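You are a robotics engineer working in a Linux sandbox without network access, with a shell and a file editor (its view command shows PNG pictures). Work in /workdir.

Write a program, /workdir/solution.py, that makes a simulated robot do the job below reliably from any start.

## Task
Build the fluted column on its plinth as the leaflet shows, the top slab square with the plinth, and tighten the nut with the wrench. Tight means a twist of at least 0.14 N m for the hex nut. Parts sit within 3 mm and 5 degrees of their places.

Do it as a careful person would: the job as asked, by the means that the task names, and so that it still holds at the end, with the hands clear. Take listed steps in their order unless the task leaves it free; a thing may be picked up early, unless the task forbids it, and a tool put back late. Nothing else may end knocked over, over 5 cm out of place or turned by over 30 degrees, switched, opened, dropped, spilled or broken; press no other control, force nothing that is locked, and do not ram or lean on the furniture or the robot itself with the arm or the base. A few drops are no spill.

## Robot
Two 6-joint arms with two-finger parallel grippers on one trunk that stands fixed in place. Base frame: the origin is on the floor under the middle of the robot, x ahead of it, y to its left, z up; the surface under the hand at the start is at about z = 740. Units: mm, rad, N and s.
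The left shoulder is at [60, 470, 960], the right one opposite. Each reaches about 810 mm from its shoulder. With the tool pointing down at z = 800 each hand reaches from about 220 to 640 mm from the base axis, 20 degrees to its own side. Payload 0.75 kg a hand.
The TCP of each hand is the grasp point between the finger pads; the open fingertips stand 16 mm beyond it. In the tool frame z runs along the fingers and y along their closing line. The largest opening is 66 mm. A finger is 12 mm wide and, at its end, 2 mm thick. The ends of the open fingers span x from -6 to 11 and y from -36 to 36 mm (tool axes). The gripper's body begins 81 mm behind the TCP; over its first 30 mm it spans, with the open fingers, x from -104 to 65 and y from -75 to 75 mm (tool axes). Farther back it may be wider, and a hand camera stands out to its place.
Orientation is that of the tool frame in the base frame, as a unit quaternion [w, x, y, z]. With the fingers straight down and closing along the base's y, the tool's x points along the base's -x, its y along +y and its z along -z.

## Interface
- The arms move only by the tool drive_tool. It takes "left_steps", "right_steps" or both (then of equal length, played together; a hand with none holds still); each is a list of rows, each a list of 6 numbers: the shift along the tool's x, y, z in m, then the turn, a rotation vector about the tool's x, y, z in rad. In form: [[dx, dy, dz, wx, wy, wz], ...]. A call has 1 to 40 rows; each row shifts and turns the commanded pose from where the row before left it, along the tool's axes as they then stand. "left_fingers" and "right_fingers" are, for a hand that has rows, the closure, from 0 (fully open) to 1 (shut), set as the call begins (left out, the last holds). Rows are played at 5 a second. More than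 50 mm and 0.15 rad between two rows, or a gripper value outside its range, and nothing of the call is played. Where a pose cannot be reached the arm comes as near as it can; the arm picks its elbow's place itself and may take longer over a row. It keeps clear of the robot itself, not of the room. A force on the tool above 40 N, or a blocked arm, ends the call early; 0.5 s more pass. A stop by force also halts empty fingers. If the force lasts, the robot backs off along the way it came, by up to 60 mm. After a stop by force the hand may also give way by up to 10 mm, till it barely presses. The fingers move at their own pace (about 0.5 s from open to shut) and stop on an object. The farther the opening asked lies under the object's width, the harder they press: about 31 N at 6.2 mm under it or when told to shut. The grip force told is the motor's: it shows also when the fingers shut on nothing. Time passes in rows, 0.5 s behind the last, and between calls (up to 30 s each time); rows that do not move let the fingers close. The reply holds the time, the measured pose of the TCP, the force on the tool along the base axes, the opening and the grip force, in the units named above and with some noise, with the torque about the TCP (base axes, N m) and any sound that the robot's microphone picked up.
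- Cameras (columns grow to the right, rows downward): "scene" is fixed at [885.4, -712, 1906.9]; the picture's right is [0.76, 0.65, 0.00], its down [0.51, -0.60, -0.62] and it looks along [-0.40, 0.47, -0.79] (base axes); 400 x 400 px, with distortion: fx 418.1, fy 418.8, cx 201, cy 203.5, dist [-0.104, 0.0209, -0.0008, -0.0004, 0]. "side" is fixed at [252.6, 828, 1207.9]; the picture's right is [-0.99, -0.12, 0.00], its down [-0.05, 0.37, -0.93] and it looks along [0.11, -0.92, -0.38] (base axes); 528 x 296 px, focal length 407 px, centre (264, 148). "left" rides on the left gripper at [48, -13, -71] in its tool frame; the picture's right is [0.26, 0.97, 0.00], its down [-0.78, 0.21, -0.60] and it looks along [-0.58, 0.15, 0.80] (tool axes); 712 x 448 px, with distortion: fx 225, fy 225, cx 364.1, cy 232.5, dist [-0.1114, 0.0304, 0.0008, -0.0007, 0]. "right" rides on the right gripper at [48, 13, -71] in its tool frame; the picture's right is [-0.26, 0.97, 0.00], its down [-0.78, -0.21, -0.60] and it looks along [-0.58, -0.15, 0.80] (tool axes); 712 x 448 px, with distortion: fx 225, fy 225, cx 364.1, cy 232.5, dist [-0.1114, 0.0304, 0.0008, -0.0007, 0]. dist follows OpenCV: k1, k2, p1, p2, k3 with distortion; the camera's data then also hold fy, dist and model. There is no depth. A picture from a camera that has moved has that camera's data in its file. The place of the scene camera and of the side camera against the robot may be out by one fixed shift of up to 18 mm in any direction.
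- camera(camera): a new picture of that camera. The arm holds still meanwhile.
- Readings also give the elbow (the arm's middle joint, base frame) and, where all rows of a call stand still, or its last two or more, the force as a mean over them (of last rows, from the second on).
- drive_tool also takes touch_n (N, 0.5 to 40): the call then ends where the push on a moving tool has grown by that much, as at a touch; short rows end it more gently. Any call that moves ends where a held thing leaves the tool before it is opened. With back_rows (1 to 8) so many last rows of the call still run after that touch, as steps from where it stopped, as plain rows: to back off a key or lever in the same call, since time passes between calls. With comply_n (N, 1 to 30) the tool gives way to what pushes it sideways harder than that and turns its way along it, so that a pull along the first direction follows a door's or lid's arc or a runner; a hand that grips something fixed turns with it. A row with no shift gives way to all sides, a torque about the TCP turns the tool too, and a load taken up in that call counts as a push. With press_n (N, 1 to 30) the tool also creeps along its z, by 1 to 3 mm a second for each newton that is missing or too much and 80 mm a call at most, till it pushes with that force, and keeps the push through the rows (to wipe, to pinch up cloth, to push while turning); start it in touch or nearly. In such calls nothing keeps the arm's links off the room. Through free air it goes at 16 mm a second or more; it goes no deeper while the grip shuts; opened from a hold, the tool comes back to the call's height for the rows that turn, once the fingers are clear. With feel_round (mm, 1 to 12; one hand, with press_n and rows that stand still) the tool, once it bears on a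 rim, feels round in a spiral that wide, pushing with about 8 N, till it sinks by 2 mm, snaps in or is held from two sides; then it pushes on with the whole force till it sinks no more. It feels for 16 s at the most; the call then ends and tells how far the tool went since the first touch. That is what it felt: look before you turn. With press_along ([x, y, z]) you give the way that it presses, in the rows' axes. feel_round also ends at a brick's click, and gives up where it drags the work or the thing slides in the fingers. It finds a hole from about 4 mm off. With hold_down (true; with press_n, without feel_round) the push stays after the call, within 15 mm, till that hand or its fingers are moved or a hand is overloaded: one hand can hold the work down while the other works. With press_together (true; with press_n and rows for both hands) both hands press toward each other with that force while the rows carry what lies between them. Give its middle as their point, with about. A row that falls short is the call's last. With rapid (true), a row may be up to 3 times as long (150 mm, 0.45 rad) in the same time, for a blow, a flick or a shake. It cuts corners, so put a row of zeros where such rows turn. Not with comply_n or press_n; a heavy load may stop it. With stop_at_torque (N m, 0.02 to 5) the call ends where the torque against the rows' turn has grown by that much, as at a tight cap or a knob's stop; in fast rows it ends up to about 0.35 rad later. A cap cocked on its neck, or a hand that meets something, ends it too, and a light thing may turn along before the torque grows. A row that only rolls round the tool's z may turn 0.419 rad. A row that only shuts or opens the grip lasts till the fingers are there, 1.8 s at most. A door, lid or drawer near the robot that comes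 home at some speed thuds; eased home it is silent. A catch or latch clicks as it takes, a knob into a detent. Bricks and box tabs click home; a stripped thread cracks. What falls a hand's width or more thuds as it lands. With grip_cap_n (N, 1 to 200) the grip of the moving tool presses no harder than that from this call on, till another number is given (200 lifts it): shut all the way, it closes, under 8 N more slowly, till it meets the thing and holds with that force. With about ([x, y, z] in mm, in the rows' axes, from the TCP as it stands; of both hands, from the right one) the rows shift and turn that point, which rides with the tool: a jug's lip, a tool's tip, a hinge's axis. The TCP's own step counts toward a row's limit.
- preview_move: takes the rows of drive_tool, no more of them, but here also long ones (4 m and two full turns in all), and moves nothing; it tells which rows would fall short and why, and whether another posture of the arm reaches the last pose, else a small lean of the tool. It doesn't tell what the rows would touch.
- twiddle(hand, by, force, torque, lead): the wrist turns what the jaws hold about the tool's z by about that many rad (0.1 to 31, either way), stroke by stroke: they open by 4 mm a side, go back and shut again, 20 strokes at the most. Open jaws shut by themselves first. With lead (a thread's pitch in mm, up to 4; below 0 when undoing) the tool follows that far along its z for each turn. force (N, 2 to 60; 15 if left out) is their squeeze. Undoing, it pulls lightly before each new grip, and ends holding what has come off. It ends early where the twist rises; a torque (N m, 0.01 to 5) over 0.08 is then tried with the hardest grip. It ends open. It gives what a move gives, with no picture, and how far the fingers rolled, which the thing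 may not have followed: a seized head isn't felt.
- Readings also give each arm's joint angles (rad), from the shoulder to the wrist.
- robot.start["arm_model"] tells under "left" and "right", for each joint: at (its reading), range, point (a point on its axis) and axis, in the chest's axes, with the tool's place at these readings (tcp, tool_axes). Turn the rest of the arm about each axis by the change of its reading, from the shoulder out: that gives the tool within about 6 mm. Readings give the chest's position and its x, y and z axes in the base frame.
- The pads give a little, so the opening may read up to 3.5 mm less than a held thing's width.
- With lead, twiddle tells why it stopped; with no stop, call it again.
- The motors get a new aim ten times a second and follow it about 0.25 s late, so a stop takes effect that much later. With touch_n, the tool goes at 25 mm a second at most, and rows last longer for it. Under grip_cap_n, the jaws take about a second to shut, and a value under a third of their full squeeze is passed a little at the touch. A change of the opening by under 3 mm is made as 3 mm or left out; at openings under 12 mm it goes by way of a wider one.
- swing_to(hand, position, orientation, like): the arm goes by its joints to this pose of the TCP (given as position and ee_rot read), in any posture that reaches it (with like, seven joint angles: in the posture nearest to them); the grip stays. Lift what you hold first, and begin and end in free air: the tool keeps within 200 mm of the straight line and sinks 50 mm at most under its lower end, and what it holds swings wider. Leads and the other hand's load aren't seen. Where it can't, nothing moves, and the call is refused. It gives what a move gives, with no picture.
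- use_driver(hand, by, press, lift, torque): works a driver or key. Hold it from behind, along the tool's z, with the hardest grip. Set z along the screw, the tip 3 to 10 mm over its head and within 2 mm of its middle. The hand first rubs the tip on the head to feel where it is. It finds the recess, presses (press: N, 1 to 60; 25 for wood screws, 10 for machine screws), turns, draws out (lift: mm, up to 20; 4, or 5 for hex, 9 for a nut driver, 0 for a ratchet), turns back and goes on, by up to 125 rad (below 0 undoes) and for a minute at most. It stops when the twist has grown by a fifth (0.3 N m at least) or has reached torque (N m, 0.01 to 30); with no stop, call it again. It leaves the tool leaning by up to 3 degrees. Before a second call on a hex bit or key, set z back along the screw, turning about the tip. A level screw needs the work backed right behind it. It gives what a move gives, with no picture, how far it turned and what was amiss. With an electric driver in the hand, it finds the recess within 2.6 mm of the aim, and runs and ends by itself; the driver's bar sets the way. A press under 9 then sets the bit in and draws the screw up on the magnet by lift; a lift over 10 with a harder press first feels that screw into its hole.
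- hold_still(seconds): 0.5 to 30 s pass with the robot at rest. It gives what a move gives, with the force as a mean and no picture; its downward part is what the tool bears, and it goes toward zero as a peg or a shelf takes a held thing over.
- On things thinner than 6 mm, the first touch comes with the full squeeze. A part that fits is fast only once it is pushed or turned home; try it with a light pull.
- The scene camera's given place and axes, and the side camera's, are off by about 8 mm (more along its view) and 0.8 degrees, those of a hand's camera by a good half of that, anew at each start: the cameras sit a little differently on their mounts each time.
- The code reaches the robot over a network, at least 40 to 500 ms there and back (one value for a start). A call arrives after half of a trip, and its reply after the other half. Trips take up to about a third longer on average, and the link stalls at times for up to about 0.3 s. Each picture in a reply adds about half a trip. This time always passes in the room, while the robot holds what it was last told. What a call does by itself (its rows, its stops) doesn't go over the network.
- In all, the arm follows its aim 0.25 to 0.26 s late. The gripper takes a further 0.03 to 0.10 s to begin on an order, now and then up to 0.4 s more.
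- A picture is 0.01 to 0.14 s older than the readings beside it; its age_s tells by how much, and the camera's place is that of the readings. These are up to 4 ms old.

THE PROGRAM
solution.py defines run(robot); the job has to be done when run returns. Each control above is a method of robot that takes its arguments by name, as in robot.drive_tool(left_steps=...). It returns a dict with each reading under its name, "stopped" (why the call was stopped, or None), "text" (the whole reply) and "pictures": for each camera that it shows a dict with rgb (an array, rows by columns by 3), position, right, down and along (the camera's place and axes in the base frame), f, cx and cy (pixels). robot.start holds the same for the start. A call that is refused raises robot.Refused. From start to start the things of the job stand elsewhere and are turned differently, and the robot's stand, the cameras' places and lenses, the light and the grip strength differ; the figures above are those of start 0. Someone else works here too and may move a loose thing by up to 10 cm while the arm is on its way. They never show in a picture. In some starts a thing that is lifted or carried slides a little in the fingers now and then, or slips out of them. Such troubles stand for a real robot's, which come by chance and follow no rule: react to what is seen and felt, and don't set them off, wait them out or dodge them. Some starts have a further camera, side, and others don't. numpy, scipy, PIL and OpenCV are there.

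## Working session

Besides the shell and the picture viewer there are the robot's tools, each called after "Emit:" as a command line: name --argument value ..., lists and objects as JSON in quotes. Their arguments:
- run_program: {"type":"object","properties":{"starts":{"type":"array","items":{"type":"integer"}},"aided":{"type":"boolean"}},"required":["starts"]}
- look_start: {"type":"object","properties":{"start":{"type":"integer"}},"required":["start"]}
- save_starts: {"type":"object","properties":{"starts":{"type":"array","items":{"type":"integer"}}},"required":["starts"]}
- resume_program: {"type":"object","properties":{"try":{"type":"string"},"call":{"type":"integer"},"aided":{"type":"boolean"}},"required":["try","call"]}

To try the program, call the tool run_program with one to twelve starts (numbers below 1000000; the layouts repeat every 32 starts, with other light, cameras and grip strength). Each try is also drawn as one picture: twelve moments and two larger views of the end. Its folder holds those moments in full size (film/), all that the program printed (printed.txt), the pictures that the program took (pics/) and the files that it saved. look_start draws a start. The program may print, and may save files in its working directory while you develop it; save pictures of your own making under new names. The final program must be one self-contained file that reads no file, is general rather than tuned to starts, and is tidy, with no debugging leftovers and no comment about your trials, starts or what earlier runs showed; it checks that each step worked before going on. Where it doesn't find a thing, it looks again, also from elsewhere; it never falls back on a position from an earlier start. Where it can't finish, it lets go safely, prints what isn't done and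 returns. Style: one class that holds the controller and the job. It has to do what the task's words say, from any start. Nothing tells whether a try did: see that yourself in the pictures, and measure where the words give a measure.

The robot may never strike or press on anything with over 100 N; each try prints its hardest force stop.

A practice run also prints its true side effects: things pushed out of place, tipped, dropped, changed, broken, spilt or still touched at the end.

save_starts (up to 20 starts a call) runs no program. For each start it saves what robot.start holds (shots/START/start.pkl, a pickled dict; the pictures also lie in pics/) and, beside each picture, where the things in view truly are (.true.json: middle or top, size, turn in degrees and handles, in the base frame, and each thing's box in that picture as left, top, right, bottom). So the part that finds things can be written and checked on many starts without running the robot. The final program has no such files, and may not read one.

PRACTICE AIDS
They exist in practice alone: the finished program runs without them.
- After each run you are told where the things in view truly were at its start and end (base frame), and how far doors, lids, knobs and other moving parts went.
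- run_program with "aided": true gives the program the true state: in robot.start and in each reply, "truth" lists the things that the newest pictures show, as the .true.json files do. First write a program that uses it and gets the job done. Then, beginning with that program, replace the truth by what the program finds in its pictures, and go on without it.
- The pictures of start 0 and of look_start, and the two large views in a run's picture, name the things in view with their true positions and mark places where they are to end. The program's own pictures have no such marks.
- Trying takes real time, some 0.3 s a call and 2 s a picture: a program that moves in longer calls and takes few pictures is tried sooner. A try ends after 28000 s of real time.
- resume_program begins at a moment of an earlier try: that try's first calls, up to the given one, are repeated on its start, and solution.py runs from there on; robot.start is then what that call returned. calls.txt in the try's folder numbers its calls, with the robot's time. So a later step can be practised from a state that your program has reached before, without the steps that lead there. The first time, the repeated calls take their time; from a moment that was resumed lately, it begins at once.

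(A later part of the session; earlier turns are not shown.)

```bash
cd /workdir && cat src/20_plan.py src/25_mesh.py
```

```text
# ---------------------------------------------------------------- room for the arms

def solid(pose, half, rounding=0.0, wall=None):
    """An obstacle: a box with rounded upright edges; with wall, only a shell that thick about its sides."""
    return Record(pose=pose, half=np.array(half, float), rounding=rounding, wall=wall)


def moved(solids, pose):
    return [solid(pose @ s.pose, s.half, s.rounding, s.wall) for s in solids]


def distance_to(thing, points):
    local = np.abs((points - thing.pose[:3, 3]) @ thing.pose[:3, :3])
    dx, dy = local[..., 0] - thing.half[0] + thing.rounding, local[..., 1] - thing.half[1] + thing.rounding
    side = np.hypot(np.maximum(dx, 0), np.maximum(dy, 0)) + np.minimum(np.maximum(dx, dy), 0) - thing.rounding
    if thing.wall is not None:
        side = np.abs(side + thing.wall / 2) - thing.wall / 2
    dz = local[..., 2] - thing.half[2]
    return np.hypot(np.maximum(side, 0), np.maximum(dz, 0)) + np.minimum(np.maximum(side, dz), 0)


def clearances(points, radii, solids, far):
    """How far each ball is from the nearest solid, far at most."""
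    flat, radii = points.reshape(-1, 3), np.broadcast_to(radii, points.shape[:-1]).ravel()
    least, x, y, z = np.full(len(flat), float(far)), *flat.T.copy()
    reach = radii + far
    for thing in solids:
        middle, half = thing.pose[:3, 3], np.abs(thing.pose[:3, :3]) @ thing.half
        near = np.nonzero((z - reach < middle[2] + half[2]) & (np.abs(x - middle[0]) < half[0] + reach)
                          & (np.abs(y - middle[1]) < half[1] + reach))[0]
        if len(near):
            least[near] = np.minimum(least[near], distance_to(thing, flat[near]) - radii[near])
    return least.reshape(points.shape[:-1])


def batch_frames(hand, Q):
    """Elbow, wrist and tool axes for many sets of joint angles."""
    s = SIDE[hand]
    upper = STAND[hand][:3, :3] @ turns(2, -s * Q[:, 0]) @ turns(1, Q[:, 1])
    elbow = STAND[hand][:3, 3] + upper @ [ELBOW_OFFSET, 0, UPPER_ARM]
    fore = upper @ turns(1, Q[:, 2])
    wrist = elbow + FOREARM * fore[:, :, 2]
    return elbow, wrist, fore @ turns(2, -s * Q[:, 3]) @ turns(1, Q[:, 4]) @ turns(2, -s * Q[:, 5])


ARM_SHARES = np.array([0.0, 0.2, 0.35, 0.5, 0.62, 0.74, 0.87, 1.0])
ARM_RADII = np.array([45.0, 35, 35, 38, 42, 42, 42, 42])


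def body_points(hand, Q, balls):
    """Centres (one set for each row of Q) and radii of the balls on the tool and along the forearm."""
    elbow, wrist, R = batch_frames(hand, np.atleast_2d(Q))
    tool = wrist[:, None] + (balls[:, :3] + [0, 0, HAND]) @ R.transpose(0, 2, 1)
    arm = elbow[:, None] + (wrist - elbow)[:, None] * ARM_SHARES[:, None]
    return np.concatenate([tool, arm], 1), np.r_[balls[:, 3], ARM_RADII]


def arm_solids(hand, q, width):
    """An arm at these joint angles, as an obstacle for the other."""
    _, upper, elbow, _, _, tool = arm_frames(hand, q)
    return ([solid(upper @ shift(20, 0, 150), (60, 45, 190), 20), solid(elbow @ shift(z=150), (45, 45, 195), 30)]
            + moved([solid(shift(z=-150), (40, 45, 50), 25), solid(shift(z=-92), (30, 78, 20)),
                     solid(shift(-20, 0, -108), (88, 26, 42)), solid(shift(z=-50), (28, width / 2 + 27, 25)),
                     solid(shift(2, 0, -5), (15, width / 2 + 14, 21))], tool))


class Room:
    """What one arm, with its load, has to keep clear of."""

    def __init__(self, hand, balls, solids):
        self.hand, self.balls = hand, balls
        self.solids = solids + [solid(shift(*SHOULDER[hand] - [0, 0, 60]), (75, 75, 110), 75)]

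    def clearance(self, Q, far=45.0):
        """The least distance to anything, at most far, for each set of joint angles."""
        return clearances(*body_points(self.hand, Q, self.balls), self.solids, far).min(1)

    def path(self, start, goal, rng, margin):
        """Waypoints from start to goal; the margin kept dwindles to what the ends have. None if none is found."""
        ends = np.array([start, goal])
        end_points, end_room = body_points(self.hand, ends, self.balls)[0], self.clearance(ends) - 1.0

        def is_free(a, b):
            Q = np.linspace(a, b, int(np.abs(b - a) @ JOINT_LEVERS / 14) + 2)
            for part in (Q[2::4], Q[0::4], Q[1::2]):
                if len(part):
                    points, radii = body_points(self.hand, part, self.balls)
                    gone = np.linalg.norm(points[:, None] - end_points, axis=3)
                    wanted = np.minimum((end_room[:, None] + 0.2 * np.maximum(gone - 12, 0)).min(1), margin)
                    if (clearances(points, radii, self.solids, margin + 1) < wanted).any():
                        return False
            return (Q[:, 2] - Q[:, 1] < max(MOST_FOLDED, (ends[:, 2] - ends[:, 1]).max() + 0.01)).all()

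        if is_free(start, goal):
            return [start, goal]
        trees = [[(start, None)], [(goal, None)]]
        low = np.maximum(ends.min(0) - [0.4, 0.9, 0.7, 0.7, 0.7, 0.5], JOINT_LOW + 0.1)
        high = np.minimum(ends.max(0) + [0.4, 0.2, 0.5, 0.7, 0.7, 0.5], JOINT_HIGH - 0.1)
        low[2], low[4] = max(low[2], 0.45), max(low[4], 0.3)

        def grow(tree, target, stride):
            parent = int(np.argmin(np.abs(np.array([q for q, _ in tree]) - target) @ JOINT_LEVERS))
            q = tree[parent][0]
            step = q + (target - q) * min(1.0, stride / (np.abs(target - q) @ JOINT_LEVERS + 1e-6))
            if not is_free(q, step):
                return False
            tree.append((step, parent))
            return True

        for tree in trees:
            for lift in [0, -0.15, 0.1, 0, 0, 0], [0, -0.4, 0.2, 0, 0, 0], [0, -0.4, 0.55, 0, 0, 0]:
                grow(tree, np.clip(tree[0][0] + lift, low, high), 1e6)
        for attempt in range(500):
            tree, other = trees[attempt % 2], trees[1 - attempt % 2]
            if ((attempt < 2 or grow(tree, rng.uniform(low, high), rng.choice([60, 200, 600])))
                    and grow(other, tree[-1][0], 1e6)):
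                halves = []
                for branch in trees:
                    node, half = len(branch) - 1, []
                    while node is not None:
                        half.append(branch[node][0])
                        node = branch[node][1]
                    halves.append(half)
                return shorten(halves[0][::-1] + halves[1][1:], is_free, rng)
        return None


def shorten(path, is_free, rng):
    for attempt in range(16):
        k = 0
        while attempt % 5 == 0 and k < len(path) - 2:
            if is_free(path[k], path[k + 2]):
                del path[k + 1]
            else:
                k += 1
        if len(path) == 2:
            break
        k, share = rng.integers(1, len(path) - 1), rng.uniform(0.2, 0.8)
        corner = path[k] + (path[k - 1] * share + path[k + 1] * (1 - share) - path[k]) * rng.uniform(0.1, 0.6, 6)
        if is_free(path[k - 1], corner) and is_free(corner, path[k + 1]):
            path[k] = corner
    return path


BACK_OFF = 42.0


class Station:
    """One hand taking a part from a place, or bringing it there along a way; rates each grasp of the part."""

    def __init__(self, hand, kind, way, solids, play, extra=0.0):
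        self.hand, self.kind, self.way, self.solids, self.play = hand, kind, way, solids, play
        tools = np.array(way) @ np.array([hold.tool for hold in kind.grasps])[:, None]
        self.Q = inverse(hand, np.concatenate([tools] + [tools[:, -1:] @ shift(z=-BACK_OFF * k / 3) for k in (1, 2, 3)], 1))
        spare = ease_along(self.Q)
        stretch = 0.2 / np.sin(np.maximum(np.nan_to_num(self.Q[:, len(way) - 1, 2]) - 0.196, 0.1) / 2)
        self.bound = np.where(spare > 0.01, 0.25 / (np.abs(spare) + 0.03) + stretch, np.inf) + extra
        self.costs = {}

    def cost(self, k):
        if k not in self.costs:
            balls = hand_balls(self.hand, self.kind.grasps[k].width + 2 * self.play)
            balls[:, 3] += np.minimum(0.06 * (TIP[2] - balls[:, 2]), 8)
            room = Room(self.hand, balls, self.solids).clearance(self.Q[k], 12).min()
            self.costs[k] = self.bound[k] + 4 / (room + 0.5) if room > 0.3 else np.inf
        return self.costs[k]


def best_carry(takes, puts, patience=400):
    """The cheapest way to carry a part from one of these stations to one of those, in one grasp; None if none."""
    pairs = [(take, put) for take in takes for put in puts if take.hand == put.hand]
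    if not pairs:
        return None
    own = np.array([hold.cost for hold in takes[0].kind.grasps])
    bounds = np.array([take.bound + put.bound + own for take, put in pairs])
    best = None
    for index in np.argsort(bounds, axis=None):
        pair, k = divmod(index, len(own))
        if bounds[pair, k] + 0.7 >= (best.cost if best else np.inf) or patience < 0:
            break
        take, put = pairs[pair]
        patience -= (k not in take.costs) + (k not in put.costs)
        if take.cost(k) < np.inf and take.cost(k) + put.cost(k) + own[k] < (best.cost if best else np.inf):
            best = Record(cost=take.cost(k) + put.cost(k) + own[k], hand=take.hand, grasp=take.kind.grasps[k],
                          play=take.play, start=take.way[-1], way=put.way, staged=False)
    return best


def carry_costs(takes, choices):
    """The cost of the best carry to each of several lists of stations; a fixed high one where it takes two grasps."""
    carries = [best_carry(takes, puts, 60) for puts in choices]
    return [min(carry.cost, 12.0) if carry else 12.0 for carry in carries]


def cheapest(stations, count):
    """For each hand and grasp, the least cost among these stations."""
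    costs = {hand: np.full(count, np.inf) for hand in SIDE}
    for station in stations:
        for k in np.nonzero(station.bound + 0.3 < costs[station.hand])[0]:
            costs[station.hand][k] = min(costs[station.hand][k], station.cost(k))
    return costs


# ---------------------------------------------------------------- shapes, and fitting them to pictures

def loft(sections, closed=False):
    """Triangles over anticlockwise outlines that run from below, round the outside, upward."""
    sections = np.array(sections, float)
    count, n = sections.shape[:2]
    k = np.arange(n)
    triangles = []
    for a in range(count if closed else count - 1):
        low, high = a * n, (a + 1) % count * n
        triangles += [np.c_[low + k, low + (k + 1) % n, high + (k + 1) % n], np.c_[low + k, high + (k + 1) % n, high + k]]
    if not closed:
        fan = np.c_[np.zeros(n - 2, int), k[1:-1], k[2:]]
        triangles += [fan[:, ::-1], fan + (count - 1) * n]
    return sections.reshape(-1, 3), np.vstack(triangles)


def at_height(outline, z):
    return np.c_[outline, np.full(len(outline), z)]


def circle(radius, count=48, phase=0.0):
    angles = np.arange(count) * 2 * np.pi / count + phase
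    return radius * np.c_[np.cos(angles), np.sin(angles)]


def block(x0, x1, y0, y1, z0, z1):
    return loft([at_height([(x0, y0), (x1, y0), (x1, y1), (x0, y1)], z) for z in (z0, z1)])


def turned(profile, closed=True, count=48, phase=0.0):
    return loft([at_height(circle(r, count, phase), z) for r, z in profile], closed)


def pierced(corners, radius, height, per_side):
    """A plate with these corners and a round hole in its middle."""
    corners = np.array(corners, float)
    rim = np.vstack([np.linspace(a, b, per_side, endpoint=False) for a, b in zip(corners, np.roll(corners, -1, 0))])
    hole = circle(radius, len(rim), np.arctan2(*rim[per_side // 2, ::-1]) - np.pi / len(corners))
    return loft([at_height(hole, 0), at_height(rim, 0), at_height(rim, height), at_height(hole, height)], closed=True)


def make_mesh(*parts):
    """Joins lofts and lists each edge with the two triangles beside it."""
    starts = np.cumsum([0] + [len(points) for points, _ in parts])
    points = np.vstack([points for points, _ in parts])
    triangles = np.vstack([part[1] + start for part, start in zip(parts, starts)])
    a, b, c = points[triangles].transpose(1, 0, 2)
    normals = unit(np.cross(b - a, c - a))
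    ends = np.sort(triangles[:, [0, 1, 1, 2, 2, 0]].reshape(-1, 2), axis=1)
    order = np.lexsort(ends.T)
    sides = (order // 3).reshape(-1, 2)
    return Record(points=points, triangles=triangles, normals=normals, edges=ends[order[::2]], sides=sides,
                  sharp=(normals[sides[:, 0]] * normals[sides[:, 1]]).sum(1) < np.cos(deg(38)),
                  middle=(points.min(0) + points.max(0)) / 2, radius=np.linalg.norm(np.ptp(points, axis=0)) / 2)


def hidden_by(mesh, pose, eye, points, slack=1.2):
    """Which points (base frame) the mesh at this pose hides from the eye."""
    back = inv(pose)
    eye, rays = apply(back, eye), apply(back, points) - apply(back, eye)
    lengths = np.linalg.norm(rays, axis=1)
    near = np.linalg.norm(np.cross(rays, mesh.middle - eye), axis=1) < mesh.radius * lengths
    hidden = np.zeros(len(points), bool)
    if near.any():
        a, b, c = (mesh.points[mesh.triangles] - eye).transpose(1, 0, 2)
        facing = (a * mesh.normals).sum(1) < 0
        a, b, c, normals, rays = a[facing], b[facing], c[facing], mesh.normals[facing], rays[near]
        through = (rays @ np.cross(a, b).T <= 0) & (rays @ np.cross(b, c).T <= 0) & (rays @ np.cross(c, a).T <= 0)
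        before = (rays @ normals.T) * (1 - slack / lengths[near])[:, None] < (a * normals).sum(1)
        hidden[near] = (through & before).any(1)
    return hidden


def visible_edges(view, mesh, pose, spacing=4.0, blockers=()):
    """Points (the mesh's axes) about spacing pixels apart on the outline and the creases that the view shows."""
    eye = apply(inv(pose), view.eye)
    start, stop = mesh.points[mesh.edges[:, 0]], mesh.points[mesh.edges[:, 1]]
    facing = np.einsum("nkj,nj->nk", mesh.normals[mesh.sides], unit(eye - start))
    outline = (facing[:, 0] > 0) != (facing[:, 1] > 0)
    chosen = np.nonzero(outline | (mesh.sharp & (facing.min(1) > 0.08)))[0]
    pixels = view.project(apply(pose, mesh.points))
    lengths = np.minimum(np.linalg.norm(np.diff(pixels[mesh.edges[chosen]], axis=1)[:, 0], axis=1), 900) / spacing
    ends = np.cumsum(lengths)
    marks = np.arange(0.5, ends[-1] if len(ends) else 0)
    index = np.searchsorted(ends, marks)
    edge, share = chosen[index], 1 - (ends[index] - marks) / lengths[index]
    points = start[edge] + (stop - start)[edge] * share[:, None]
    world = apply(pose, points)
    pixels = view.project(world)
    keep = view.shows(pixels, 4)
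    for other, place in [(mesh, pose)] + list(blockers):
        keep[keep] = ~hidden_by(other, place, view.eye, world[keep])
    edge, share, points, world, pixels = edge[keep], share[keep], points[keep], world[keep], pixels[keep]
    along = unit(view.project(world + 0.5 * unit(stop - start)[edge] @ pose[:3, :3].T) - pixels)
    across = along[:, ::-1] * [1, -1]
    outward = view.project(world + 0.5 * mesh.normals[mesh.sides[edge]].sum(1) @ pose[:3, :3].T) - pixels
    across *= np.where((across * outward).sum(1) < 0, -1, 1)[:, None]
    return Record(points=points, pixels=pixels, across=across, outline=outline[edge], edge=edge, share=share)


def sample(image, pixels):
    flat = np.ascontiguousarray(pixels.reshape(-1, 2), np.float32)
    padded = np.resize(flat, (-(-len(flat) // 512), 512, 2)) if len(flat) else np.zeros((1, 1, 2), np.float32)
    values = cv2.remap(image, padded, None, cv2.INTER_LINEAR, borderMode=cv2.BORDER_REPLICATE)
    return values.reshape(-1, *image.shape[2:])[:len(flat)].reshape(pixels.shape[:-1] + image.shape[2:])


def edge_profiles(view, edges, reach):
    """Strength (0 to 1) of the picture's edges across each point, every half pixel out to reach."""
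    offsets = np.arange(-reach - 1, reach + 1.25, 0.5)
    along = edges.across[:, ::-1] * [1, -1]
    lines = edges.pixels[:, None] + edges.across[:, None] * offsets[:, None]
    colour = sum(sample(view.tones, lines + along[:, None] * step) for step in (-1.3, 0, 1.3)) / 3
    change = np.linalg.norm(colour[:, 4:] - colour[:, :-4], axis=2)
    return offsets[2:-2], change


def edge_candidates(view, edges, reach, count=4):
    """For each point the places (pixels across) and weights of the few clearest edges near it."""
    offsets, change = edge_profiles(view, edges, reach)
    left, middle, right = change[:, :-2], change[:, 1:-1], change[:, 2:]
    peaks = np.where((middle > left) & (middle >= right), middle, 0)
    places = offsets[1:-1] + 0.25 * (right - left) / np.maximum(2 * middle - left - right, 1e-6) * (peaks > 0)
    best = np.argsort(-peaks, axis=1)[:, :count]
    strength = np.take_along_axis(peaks, best, 1) ** 2
    return np.take_along_axis(places, best, 1), strength / (strength + CLEAR_EDGE ** 2)


CLEAR_EDGE = 0.09


def nearest_edges(places, weights, predicted, spread):
    """Soft choice among each point's candidates: the miss in pixels and how much it counts."""
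    miss = places - predicted[:, None]
    belief = weights * np.exp(-0.5 * (miss / spread) ** 2)
    total = belief.sum(1)
    return (belief * miss).sum(1) / (total + 1e-9), total / (total + 0.25), belief.max(1)


def fit_pose(mesh, pose, views, spread, reaches=(6, 3), blockers=(), spacing=4.0, carrier=None):
    """Moves the mesh until its edges lie on the pictures' edges.

    spread: how far (mm, rad, in the mesh's own axes) the pose may be off, or a matrix of six such ways.
    With a carrier, the pose is in that hand's axes.
    The score (0 to 1) is the share of its visible edges that the pictures bear out."""
    spread, spacing = np.diag(spread) if np.ndim(spread) == 1 else spread, min(spacing, mesh.radius / 5)
    change, score, normal, count = np.zeros(6), 0.0, np.eye(6), 0
    for reach in reaches:
        slopes, places, weights = [], [], []
        for view in views:
            here = (view.tools[carrier] if carrier else np.eye(4)) @ pose @ twist_pose(spread @ change)
            other = OTHER[view.hand]
            edges = visible_edges(view, mesh, here, spacing, [*blockers, (hand_mesh(round(view.widths[other])), view.tools[other])])
            if len(edges.points):
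                moved = [view.project(apply(here, edges.points + 0.2 * axis)) - edges.pixels for axis in np.eye(3)]
                slope = np.einsum("knj,nj->nk", moved, edges.across) / 0.2
                slopes.append(np.c_[slope, np.cross(edges.points, slope)] @ spread)
                found = edge_candidates(view, edges, reach)
                places.append(found[0])
                weights.append(found[1])
        if not slopes:
            break
        slope, places, weights, step = np.vstack(slopes), np.vstack(places), np.vstack(weights), np.zeros(6)
        for width in np.geomspace(reach * 0.55, max(0.7, reach * 0.2), 7):
            miss, counts, _ = nearest_edges(places, weights, slope @ step, width)
            weighted = slope.T * counts / (2.0 * width ** 2 + 1)
            normal = weighted @ slope + np.eye(6)
            step += np.linalg.solve(normal, weighted @ miss - change - step)
        change += step
        score, count = nearest_edges(places, weights, slope @ step, 0.9)[2].mean(), len(slope)
    return Record(pose=pose @ twist_pose(spread @ change), score=score, count=count,
                  doubt=np.sqrt(np.diag(spread @ np.linalg.inv(normal) @ spread.T)))


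def spread_about(pivot, spread):
    """The matrix for fit_pose of a spread that is given in the axes of pivot, a pose in the mesh's own."""
    R, arm = pivot[:3, :3], np.cross(pivot[:3, 3], pivot[:3, :3].T).T
    return np.block([[R, arm], [np.zeros((3, 3)), R]]) * spread


def joined(things, pose):
    """One mesh, in the axes of this pose, of several (mesh, pose)."""
    return make_mesh(*[(apply(inv(pose) @ place, mesh.points), mesh.triangles) for mesh, place in things])


def best_fit(mesh, poses, views, spread, blockers=(), carrier=None):
    """The best of the fits that start from these poses."""
    rough = [fit_pose(mesh, pose, views, spread, (12, 6, 3), blockers, 7.0, carrier) for pose in poses]
    return fit_pose(mesh, max(rough, key=lambda fit: fit.score).pose, views, spread, (4, 3), blockers, 4.0, carrier)


def fit_on_level(mesh, pose, views, across, up, tilt, yaw, reaches, blockers=(), spacing=4.0):
    """fit_pose with a spread in level axes about the mesh's middle."""
    pivot = inv(pose) @ shift(*apply(pose, mesh.middle))
    return fit_pose(mesh, pose, views, spread_about(pivot, [across, across, up, tilt, tilt, yaw]), reaches, blockers, spacing)


def levelled(mesh, pose, floor):
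    """The nearest pose at which one of the mesh's axes is upright and its origin's level, or else its lowest point, is on the floor."""
    axis = np.abs(pose[2, :3]).argmax()
    T, lean = pose.copy(), np.cross(pose[:3, axis] * np.sign(pose[2, axis]), UP)
    T[:3, :3] = Rotation.from_rotvec(unit(lean) * np.arcsin(np.linalg.norm(lean))).as_matrix() @ pose[:3, :3]
    T[:3, 3] += apply(pose, mesh.middle) - apply(T, mesh.middle)
    return shift(z=floor - min(apply(T, mesh.points)[:, 2].min(), T[2, 3])) @ T


def is_level(pose):
    return np.abs(pose[2, :3]).max() > 0.9997
```

```bash
cd /workdir && cat src/30_parts.py src/40_find.py src/55_stock.py
```

```text
# ---------------------------------------------------------------- the parts

@functools.lru_cache(maxsize=None)
def hand_mesh(width):
    return make_mesh(*[loft(finger_sections(width, side)) for side in (-1, 1)], block(-24, 24, -75, 75, -110, -75),
                     block(-35, 35, -35, 35, -220, -110))


def placed(part, pose):
    return apply(pose, part[0]), part[1]


def bulge(reach, radius):
    return [(reach - radius * (1 - np.cos(a)), radius * (1 + np.sin(a))) for a in np.linspace(-np.pi / 2, np.pi / 2, 9)]


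STAVE_LENGTH, COLLAR, STAVE_HALF = 162.0, 125.3, 6.3
SHAFT_OUTLINE = np.array([(0, 11.4), (0, -11.4), (9.7, -15.6), (11.3, -10.6), (12.3, -5.3), (12.6, 0), (12.3, 5.3),
                          (11.3, 10.6), (9.7, 15.6)]) - [STAVE_HALF, 0]
TENON_OUTLINE = np.array([(0, 11.4), (0, -11.4), (7, -14.4), (8.45, -9.8), (9.35, -4.9), (9.65, 0), (9.35, 4.9),
                          (8.45, 9.8), (7, 14.4)]) - [STAVE_HALF, 0]
PLINTH_TOP, STEP_TOP, BOSS_TOP, ROD_TOP, SLOT_RADIUS = 24.0, 28.0, 47.0, 210.0, 35.3
TENON_TOP, COLLAR_TOP = STEP_TOP + STAVE_LENGTH, STEP_TOP + COLLAR
NUT_HEIGHT, NUT_HALF, PITCH, HEAD_HEIGHT = 6.5, 6.5, 1.25, 5.8
HANDLE = rot_z(deg(166.2)) @ shift(y=2.9)
ROUND = 16
BOARD_TOP, RAIL_TOP, PEG_TOP, RAILS, PEG = 5.0, 17.0, 18.5, (-20, 60), shift(25, -75)


def spanner_mesh():
    """The origin is where the nut sits in the open jaw, whose mouth faces along x."""
    outer = [(8.8, 7.5), (7.2, 10.5), (2.9, 13.1), (-3.3, 13.9), (-9.5, 12.2), (-15, 5.8), (-16.5, -3), (-12.5, -10.8),
             (-6.3, -14.8), (0.4, -14.7), (5.8, -11.9), (9.4, -7.6)]
    inner = [(9, 6.6), (6, 6.6), (2, 6.6), (-2, 6.6), (-4.8, 6.6), (-7.9, 2.8), (-7.9, -2.8), (-5.2, -6.6), (-3, -6.6),
             (1, -6.6), (6, -6.6), (9.4, -6.6)]
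    head = loft([[(*i, 0), (*i, HEAD_HEIGHT), (*o, HEAD_HEIGHT), (*o, 0)] for i, o in zip(inner, outer)])
    handle = loft([[(x, -w, 2.2), (x, w, 2.2), (x, w, 4.6), (x, -w, 4.6)] for x, w in ((15, 9), (33, 6.9), (142, 5.6))])
    eye = turned([(6.7, 1), (10.2, 1), (10.2, 7.4), (6.7, 7.4)], count=20)
    return make_mesh(head, placed(handle, HANDLE), placed(eye, HANDLE @ shift(151.8)))


def plinth_mesh():
    corner = 1 / np.cos(np.pi / 8)
    boss = turned([(28.4 * corner, STEP_TOP), (28.4 * corner, 42), (26.2 * corner, BOSS_TOP - 0.3)], False, 8, np.pi / 8)
    rod = turned([(3.7, BOSS_TOP), (3.7, 192.9), (4, 193), (4, ROD_TOP - 1), (3, ROD_TOP)], False, 16)
    strips = [placed(block(60.5, 74.7, -52, 52, 1, 15.2), rot_z(k * np.pi / 2)) for k in range(4)]
    return make_mesh(block(-60.2, 60.2, -60.2, 60.2, 1, PLINTH_TOP), turned([(41.2, PLINTH_TOP), (41.2, STEP_TOP)], False),
                     boss, rod, *strips)


def grasps(point, closing, width, steepest, cost=0.0, beyond=0.0, lowest=None):
    """Holds with the fingertips at this point, the tool leaning about the closing line.

    Their lower corner goes no deeper than the level lowest, which is the point's unless given."""
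    holds = []
    for lean, flip in itertools.product(deg(np.arange(-steepest, steepest + 1, 10)), (-1, 1)):
        rise = max(TIP_HALF * abs(np.sin(lean)) - (0 if lowest is None else point[2] - lowest), 0)
        tip = frame(point, -UP, np.multiply(closing, flip)) @ shift(z=-rise) @ rot_y(lean) @ shift(z=beyond * abs(np.sin(lean)))
        holds.append(Record(tool=tip @ shift(*-TIP), width=width, lean=lean, cost=cost + 0.6 * lean ** 2 + 0.8 * max(lean - 0.3, 0)))
    return holds


def ring_kind(name, mesh, inner, outer, height, level, lowest, rounding=None, turns=ROUND):
    rim = circle((inner + outer) / 2, 20)
    balls = np.c_[at_height(rim, height / 2), np.full(20, np.hypot(outer - inner, height) / 2)]
    body = solid(shift(z=height / 2), (outer, outer, height / 2), outer if rounding is None else rounding, outer - inner)
    return Record(name=name, mesh=mesh, solids=[body], balls=balls, height=height, turns=turns, inner=inner, outer=outer,
                  grasps=grasps(((inner + outer) / 2, 0, level), (1, 0, 0), outer - inner, 50, lowest=lowest))


# turns: in how many ways a part can lie turned about its z and look the same.
BASE_RING = ring_kind("base ring", make_mesh(turned([(42.3, 0), *bulge(57.8, 7.7), (49.2, 15.5), (49.2, 19.6), (42.3, 19.6)])),
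                      42.3, 57.8, 20.0, 4.0, 2.0)
NECK_RING = ring_kind("neck ring", make_mesh(turned([(39.4, 0), *bulge(49.4, 4.7), (39.4, 9.4)])), 39.4, 49.4, 10.0, 2.5, 1.8)
FLARED_RING = ring_kind("flared ring", make_mesh(turned([(39.3, 0), (45.5, 0), (55, 13.5), (55, 15.8), (39.3, 15.8)])),
                        39.3, 55.0, 16.0, 9.0, 7.0)
SLAB = ring_kind("top slab", make_mesh(pierced(circle(57.2 * np.sqrt(2), 4, -np.pi / 4), 39.3, 14, 12)),
                 39.3, 57.2, 14.0, 6.0, 5.0, rounding=0.0, turns=4)
SLAB.balls = np.vstack([SLAB.balls, np.c_[circle(66, 4, np.pi / 4), [7] * 4, [16] * 4]])
SLAB_TOP = COLLAR_TOP + NECK_RING.height + FLARED_RING.height + SLAB.height
STAVE = Record(
    name="stave", height=STAVE_LENGTH, turns=1,
    mesh=make_mesh(loft([at_height(SHAFT_OUTLINE, 0), at_height(SHAFT_OUTLINE, COLLAR),
                         at_height(TENON_OUTLINE, COLLAR + 0.2), at_height(TENON_OUTLINE, STAVE_LENGTH)])),
    solids=[solid(shift(z=COLLAR / 2), (STAVE_HALF, 14.8, COLLAR / 2), 3), solid(shift(-1.5, 0, 143.6), (4.8, 12.8, 18.4), 1)],
    balls=np.array([(0, y, z, 9) for y in (-7, 7) for z in np.linspace(8, 154, 8)], float),
    grasps=grasps((-1.5, 0, 152), (1, 0, 0), 9.6, 70) + grasps((0.7, 0, 152), (0, 1, 0), 28.8, 80, cost=1.5, beyond=3.5))
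STRAP_TOP = SLAB_TOP + 5
STRAP = Record(
    name="strap", height=5.0, turns=2, mesh=make_mesh(pierced([(52, -14), (52, 14), (-52, 14), (-52, -14)], 4.3, 4.8, 4)),
    solids=[solid(shift(z=2.5), (52, 14, 2.5))],
    balls=np.array([(x, y, 2.5, 7.5) for x in np.linspace(-45, 45, 6) for y in (-7, 7)]),
    grasps=[hold for x in (0, -14, 14) for hold in grasps((x, 0, 0.6), (0, 1, 0), 28.0, 50, abs(x) / 7)],
    tugs=[hold for x in (-47, -36, 36, 47) for hold in grasps((x, 0, 0.6), (0, 1, 0), 28.0, 50)])
NUT = Record(
    name="nut", height=NUT_HEIGHT, turns=6, solids=[solid(shift(z=3.2), (7, 7, 3.2), 7)], balls=np.array([(0, 0, 3.2, 7.0)]),
    mesh=make_mesh(pierced(circle(NUT_HALF / np.cos(np.pi / 6), 6, -np.pi / 6), 4, NUT_HEIGHT - 0.2, 4)),
    grasps=grasps((0, 0, 1.0), (1, 0, 0), 2 * NUT_HALF, 50),
    tugs=[hold for x in (0, 2.5) for hold in grasps((x, 0, 2.0), (0, 1, 0), 15.0, 80, x, lowest=0)])
SPANNER = Record(
    name="spanner", height=HEAD_HEIGHT, turns=1, mesh=spanner_mesh(),
    solids=[solid(shift(-3.5, 0, 3), (13.5, 14.5, 3), 13), solid(HANDLE @ shift(88, 0, 3.5), (74, 7, 3))],
    balls=np.c_[apply(HANDLE, [(x, 0, 3.5) for x in np.linspace(0, 152, 9)]), [15, 10, 8, 8, 8, 8, 8, 8, 11]],
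    grasps=[hold for x, cost in ((75, 0), (95, 0.7)) for hold in grasps(apply(HANDLE, (x, 0, 0.3)), HANDLE[:3, 1], 12.5, 50, cost)])
PLINTH = Record(
    name="plinth", turns=4, height=PLINTH_TOP, mesh=plinth_mesh(),
    solids=[solid(shift(z=7.5), (75, 52, 7.5)), solid(shift(z=7.5), (52, 75, 7.5)), solid(shift(z=12), (60, 60, PLINTH_TOP - 12)),
            solid(shift(z=BOSS_TOP / 2), (27.8, 27.8, BOSS_TOP / 2), 22), solid(shift(z=ROD_TOP / 2), (4, 4, ROD_TOP / 2), 4)])
BOARD = Record(
    name="tool board", turns=1, height=BOARD_TOP,
    mesh=make_mesh(block(-45, 45, -100, 100, 1, BOARD_TOP), *[block(-42.5, 42.5, y - 5, y + 5, BOARD_TOP, RAIL_TOP) for y in RAILS],
                   placed(turned([(4.7, BOARD_TOP), (4.7, PEG_TOP), (2.2, PEG_TOP), (2.2, 23)], False, 12), PEG)),
    solids=[solid(shift(), (45, 100, BOARD_TOP)), solid(PEG, (4.7, 4.7, PEG_TOP), 4.7), solid(PEG, (2.2, 2.2, 23), 2.2),
            *[solid(shift(y=y), (42.5, 5, RAIL_TOP)) for y in RAILS]])
RACK = Record(name="rack", turns=2, height=30.0, mesh=make_mesh(block(-125, 125, -60, 60, 1, 30)), solids=[solid(shift(), (126, 61, 30))])
LEAFLET = Record(
    name="leaflet", turns=2, height=0.0,
    mesh=make_mesh(loft([at_height([(-x, -210), (x, -210), (x, 210), (-x, 210)], z) for x, z in ((96, 1), (1, 265))])),
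    solids=[solid(shift(), (100 - 24 * k, 214, 70 + 66 * k)) for k in range(4)])
TABLE_TOP, ROBOT_STAND = solid(shift(450, 0, -50), (900, 1100, 50)), solid(shift(-50, 0, 802), (228, 620, 33))
UNSEEN = Record(solids=[solid(shift(450, 0, 850), (900, 1100, 110)), solid(shift(800, 0, 850), (230, 1100, 165))])


# ---------------------------------------------------------------- finding things on the table

CELL, CORNER, CELLS = 2.5, np.array([150.0, -750.0]), (320, 600)
# Colours, against the table's: how much redder and how much yellower, and by how much each may differ.
BARE, WOOD, RED_WOOD, DARK_WOOD = (0, 0, 0.09, 0.05), (0.44, -0.03, 0.17, 0.06), (0.62, -0.12, 0.17, 0.06), (0.36, -0.12, 0.17, 0.06)
STEEL, BRASS, COVERED = (0.16, -0.155, 0.11, 0.06), (0.4, 0.25, 0.25, 0.17), None
# For each kind its colour and the steps (degrees) in which it is turned in the search.
LOOKS = {PLINTH.name: (WOOD, 10), LEAFLET.name: (COVERED, 2), RACK.name: (COVERED, 5), BOARD.name: (COVERED, 5),
         BASE_RING.name: (RED_WOOD, 90), FLARED_RING.name: (RED_WOOD, 90), NECK_RING.name: (DARK_WOOD, 90), SLAB.name: (WOOD, 10),
         SPANNER.name: (STEEL, 4), STRAP.name: (STEEL, 8), NUT.name: (BRASS, 90), STAVE.name: (WOOD, 5)}


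def place_of(cells):
    return CORNER + CELL * (np.asarray(cells) + 0.5)


def ground(z, every):
    """Points at this height over the middles of the cells, taken so many at a time each way."""
    return np.dstack([place_of((np.moveaxis(np.indices(np.array(CELLS) // every), 0, -1) + 0.5) * every - 0.5),
                      np.full(np.array(CELLS) // every, z)])


WITHIN_REACH = np.min([np.linalg.norm(ground(0, 1)[..., :2] - SHOULDER[hand][:2], axis=2) for hand in SIDE], 0) < 790


def peaks(image, least, count, apart=25.0):
    """The cells of the highest peaks, so far apart at least."""
    image, cells, reach = image.copy(), [], int(apart / CELL)
    while len(cells) < count and image.max() > least:
        cells.append(np.unravel_index(image.argmax(), image.shape))
        cv2.circle(image, (int(cells[-1][1]), int(cells[-1][0])), reach, 0, -1)
    return cells


def stencil(mesh, pose):
    """A filter for the mesh's shape from above, against a narrow band round it."""
    points = apply(pose, mesh.points)[:, :2] / CELL
    half = int(np.abs(points).max()) + 5
    mask = np.zeros((2 * half + 1,) * 2, np.uint8)
    for corners in np.round((points[mesh.triangles][..., ::-1] + half) * 16).astype(np.int32):
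        cv2.fillConvexPoly(mask, corners, 1, cv2.LINE_8, 4)
    band = cv2.dilate(mask, np.ones((7, 7), np.uint8)) - mask
    return (mask / mask.sum() - 0.85 * band / band.sum()).astype(np.float32)


def outside(things):
    """1 for the cells that lie under none of these things, else 0."""
    mask = np.ones(CELLS, np.float32)
    for thing in things:
        corners = (apply(thing.pose, thing.kind.mesh.points)[:, :2] - CORNER) / CELL
        outline = cv2.convexHull(corners[:, ::-1].astype(np.int32))
        cv2.polylines(cv2.fillConvexPoly(mask, outline, 0), [outline], True, 0, 11 if thing.kind is LEAFLET else 1)
    return mask


def nearest_views(views, point, count):
    """The pictures that show a point from closest."""
    return sorted((view for view in views if view.shows(view.project(point), 10)),
                  key=lambda view: np.linalg.norm(view.eye - point))[:count]


class Survey:
    """What a set of pictures from above tells about the table."""

    def __init__(self, views):
        self.views, self.tint, self.layers = views, {}, {}
        for hand in SIDE:
            seen = [(view, view.project(ground(TABLE, 8)[5:-8, 12:-12])) for view in views if view.hand == hand]
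            colours = np.vstack([sample(view.tones, pixels[view.shows(pixels)]) for view, pixels in seen] + [np.zeros((1, 3))])[:, 1:]
            some = colours[::len(colours) // 200 + 1]
            near = np.linalg.norm(some[:, None] - colours, axis=2) < 0.05
            self.tint[hand] = colours[near[near.sum(1).argmax()]].mean(0).astype(np.float32)
        bare = cv2.morphologyEx((self.layer(TABLE, BARE) > 0.4).astype(np.uint8), cv2.MORPH_OPEN, np.ones((15, 15), np.uint8))
        if not bare.any():
            raise Trouble("the table is not to be seen")
        table = cv2.fillConvexPoly(np.zeros(CELLS, np.uint8), cv2.convexHull(cv2.findNonZero(bare)), 1)
        self.inland = CELL * (ndimage.distance_transform_edt(np.pad(table, 1))[1:-1, 1:-1] - ndimage.distance_transform_edt(1 - table))

    def margin(self, points):
        """How far inside the table's edge these points lie."""
        return ndimage.map_coordinates(self.inland, ((np.atleast_2d(points)[:, :2] - CORNER) / CELL - 0.5).T, order=1, cval=-99)

    def match(self, view, tones, colour):
        """How well (0 to 1) these tones of a picture match a colour."""
        red, yellow = np.moveaxis(tones[..., 1:] - self.tint[view.hand], -1, 0)
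        return 1 / (1 + (((red - colour[0]) / colour[2]) ** 2 + ((yellow - 0.4 * red - colour[1]) / colour[3]) ** 2) ** 3)

    def likeness(self, kind, pose, views):
        """The share of a thing at this pose that has its kind's colour in these pictures."""
        corners = apply(pose, kind.mesh.points)[kind.mesh.triangles]
        normals = np.cross(corners[:, 1] - corners[:, 0], corners[:, 2] - corners[:, 0])
        matched, total = 0.0, 1e-9
        for view in views:
            pixels = view.project(corners.mean(1))
            areas = np.abs((normals * unit(corners[:, 0] - view.eye)).sum(1)) * view.shows(pixels)
            matched += areas @ self.match(view, sample(view.tones, pixels), LOOKS[kind.name][0])
            total += areas.sum()
        return matched / total

    def layer(self, z, colour):
        """For each cell, the share of the pictures that show this colour at this height over it."""
        if colour is COVERED:
            return np.clip(1 - self.layer(z, BARE) / 0.12, 0, 1)
        if (round(z), colour) not in self.layers:
            points, total = ground(z, 4), np.zeros(CELLS + (2,), np.float32)
            for view in self.views:
                where = np.dstack([view.project(points), 1 / (1 + ((points - view.eye) ** 2).sum(2) / 350 ** 2)])
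                where = cv2.resize(where.astype(np.float32), CELLS[::-1])
                image = np.dstack([view.clear * self.match(view, view.tones, colour), view.clear]).astype(np.float32)
                total += cv2.remap(image, where[..., 0], where[..., 1], cv2.INTER_LINEAR) * where[..., 2:]
            self.layers[round(z), colour] = total[..., 0] / (total[..., 1] + 0.3)
        return self.layers[round(z), colour]

    def shapes(self, kind, level, count, known=(), least=0.08):
        """Poses, clear of the known things, at which a kind's shape from above stands out in its colour, lying on this level."""
        colour, step = LOOKS[kind.name]
        rest = levelled(kind.mesh, rot_y(-np.pi / 2) if kind is STAVE else np.eye(4), level)
        rest = shift(*-apply(rest, kind.mesh.middle)[:2]) @ rest
        z = level if colour is COVERED else level + 0.8 * (12 if kind is STAVE else kind.height)
        layer = self.layer(z, colour) * outside(known) * (self.inland > (0 if colour in (COVERED, STEEL) else -40))
        if colour is not COVERED:
            layer = layer * WITHIN_REACH * (self.layer(z, BARE) < 0.3)
        best, yaws = np.zeros(CELLS, np.float32), np.zeros(CELLS)
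        for yaw in deg(np.arange(0, 360 / max(kind.turns, 2), step)):
            fit = cv2.filter2D(layer.astype(np.float32), -1, stencil(kind.mesh, rot_z(yaw) @ rest), borderType=cv2.BORDER_CONSTANT)
            yaws[fit > best], best = yaw, np.maximum(best, fit)
        return [shift(*place_of(cell)) @ rot_z(yaws[cell]) @ rest
                for cell in peaks(best, max(least, 0.5 * best.max()), count, max(14, kind.mesh.radius / 3))]

    def posts(self, level, known):
        """Poses of upright staves wherever something of wood stands on this level, clear of the known things."""
        wood = np.array([self.layer(level + z, WOOD) for z in (55, 85, 115, 145)])
        wood = cv2.GaussianBlur(((wood.mean(0) + wood.min(0)) / 2) ** 2, (0, 0), 1.8) * outside(known) * (self.inland > -10)
        wood *= wood == ndimage.maximum_filter(wood, 7)
        return [shift(*place_of(cell), level) for cell in peaks(wood, 0.4, 12, 14)]

    # ------------------------------------------------------------ taking stock

    def floors(self, kind, pose):
        """The heights of the table and of whatever lies under a thing at this pose."""
        points = apply(pose, kind.balls[:, :3])
        tops = [self.table]
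        for thing in self.standing([part for part in self.parts if part.kind is kind])[2:]:
            if is_level(thing.pose) and distance_to(thing, at_height(points[:, :2], thing.pose[2, 3])).min() < 0:
                tops.append(thing.pose[2, 3] + np.abs(thing.pose[2, :3]) @ thing.half)
        return np.array(tops)

    def fit_resting(self, kind, starts, views, blockers, slack=4.0):
        """The best fit from these poses: lying level on something if the pictures allow it, else as they have it."""
        mesh, tilt = kind.mesh, min(8 / kind.mesh.radius, 0.3)
        rough = max((fit_on_level(mesh, pose, views, slack, 4, tilt, 0.35, (8, 5, 3), blockers, 7.0) for pose in starts),
                    key=lambda fit: fit.score)
        free = fit_on_level(mesh, rough.pose, views, 2, 3, tilt, 0.2, (3, 2), blockers)
        poses = [levelled(mesh, free.pose, floor) for floor in self.floors(kind, free.pose)]
        pose = min(poses, key=lambda pose: gap(pose, free.pose)[0])
        flat = fit_on_level(mesh, pose, views, 2, 1.0, 0.0005, 0.2, (3, 2), blockers)
        return flat if flat.score > free.score - 0.03 else free

    def find_fixed(self, kind, known):
        """The thing of this kind that stands on the table; None if there is none."""
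        fits = []
        for pose in self.survey.shapes(kind, self.table, 2, known):
            views = nearest_views(self.survey.views, apply(pose, kind.mesh.middle), 12)
            fits += [fit_on_level(kind.mesh, twin, views, 6, 3 if kind is PLINTH else 1, 0.0005, 0.1, (10, 6, 3, 2), spacing=6.0)
                     for twin in twins(kind, pose)]
        best = max(fits, key=lambda fit: fit.score, default=None)
        self.note(kind, fits)
        return Part(kind, best.pose) if best and best.score > SEEN else None

    def find_workplace(self):
        """Finds the plinth, and the leaflet, rack and tool board that the arms have to keep clear of."""
        fixtures = [Part(LEAFLET, pose) for pose in self.survey.shapes(LEAFLET, self.table, 1, least=0.6)]
        plinth = self.find_fixed(PLINTH, fixtures)
        if not plinth:
            raise Trouble("the plinth is not to be seen")
        plinth.pose = plinth.fitted = min(alike(PLINTH, plinth.pose), key=lambda pose: abs(heading(pose)))
        self.table = plinth.pose[2, 3]
        for kind in RACK, BOARD:
            fixtures += filter(None, [self.find_fixed(kind, fixtures + [plinth])])
        self.plinth, self.parts, self.fixtures = plinth, [plinth], fixtures

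    def missing(self, kind):
        return (8 if kind is STAVE else 1) - sum(part.kind is kind for part in self.parts)

    def find_loose(self, hints):
        """Adds the missing things that the pictures bear out best, from these hints: a kind and poses to start from."""
        fits = []
        for kind, starts in hints:
            views = nearest_views(self.survey.views, apply(starts[0], kind.mesh.middle), 9)
            whole = self.fit_resting(kind, starts, views, [])
            tried = [self.fit_resting(kind, [pose], views, self.blockers()) for pose in twins(kind, whole.pose)]
            fit = max(tried, key=lambda fit: fit.score)
            fit.likeness = self.survey.likeness(kind, fit.pose, views)
            fit.score *= min(1.5 * fit.count / (whole.count + 1), 2.5 * fit.likeness, 1)
            fits.append((kind, fit))
            self.note(kind, tried)
        for kind, fit in sorted(fits, key=lambda pair: -pair[1].score):
            taken = clearances(apply(fit.pose, kind.balls[:, :3]), 0.0, self.standing()[2:], 1) < -2.5
            if self.missing(kind) and fit.score > SEEN and taken.mean() < 0.25:
                self.parts.append(Part(kind, fit.pose))

    def note(self, *a):
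        pass

    def find_parts(self):
        """Searches the table for whatever is missing, at one height after another."""
        leaflet = [thing for thing in self.fixtures if thing.kind is LEAFLET]
        if self.missing(STAVE):
            self.find_loose([(STAVE, [pose @ rot_z(yaw) for yaw in deg([0, 45, 90, 135])])
                             for pose in self.survey.posts(self.table, leaflet + self.parts)])
        for kinds, levels in (([BASE_RING, FLARED_RING, NECK_RING, SLAB], (0, 20)), ([SPANNER], (RAIL_TOP, 0)), ([STRAP], (0, 15)),
                              ([STAVE], (0, 18)), ([NUT], (BOARD_TOP, PEG_TOP))):
            for level in levels:
                wooden = self.fixtures + [part for part in self.parts if LOOKS[part.kind.name][0] is WOOD]
                self.find_loose([(kind, twins(kind, pose)) for kind in kinds if self.missing(kind) for pose in self.survey.shapes(
                    kind, self.table + level, 3 + self.missing(kind), wooden if LOOKS[kind.name][0] is WOOD and not level else leaflet)])
```

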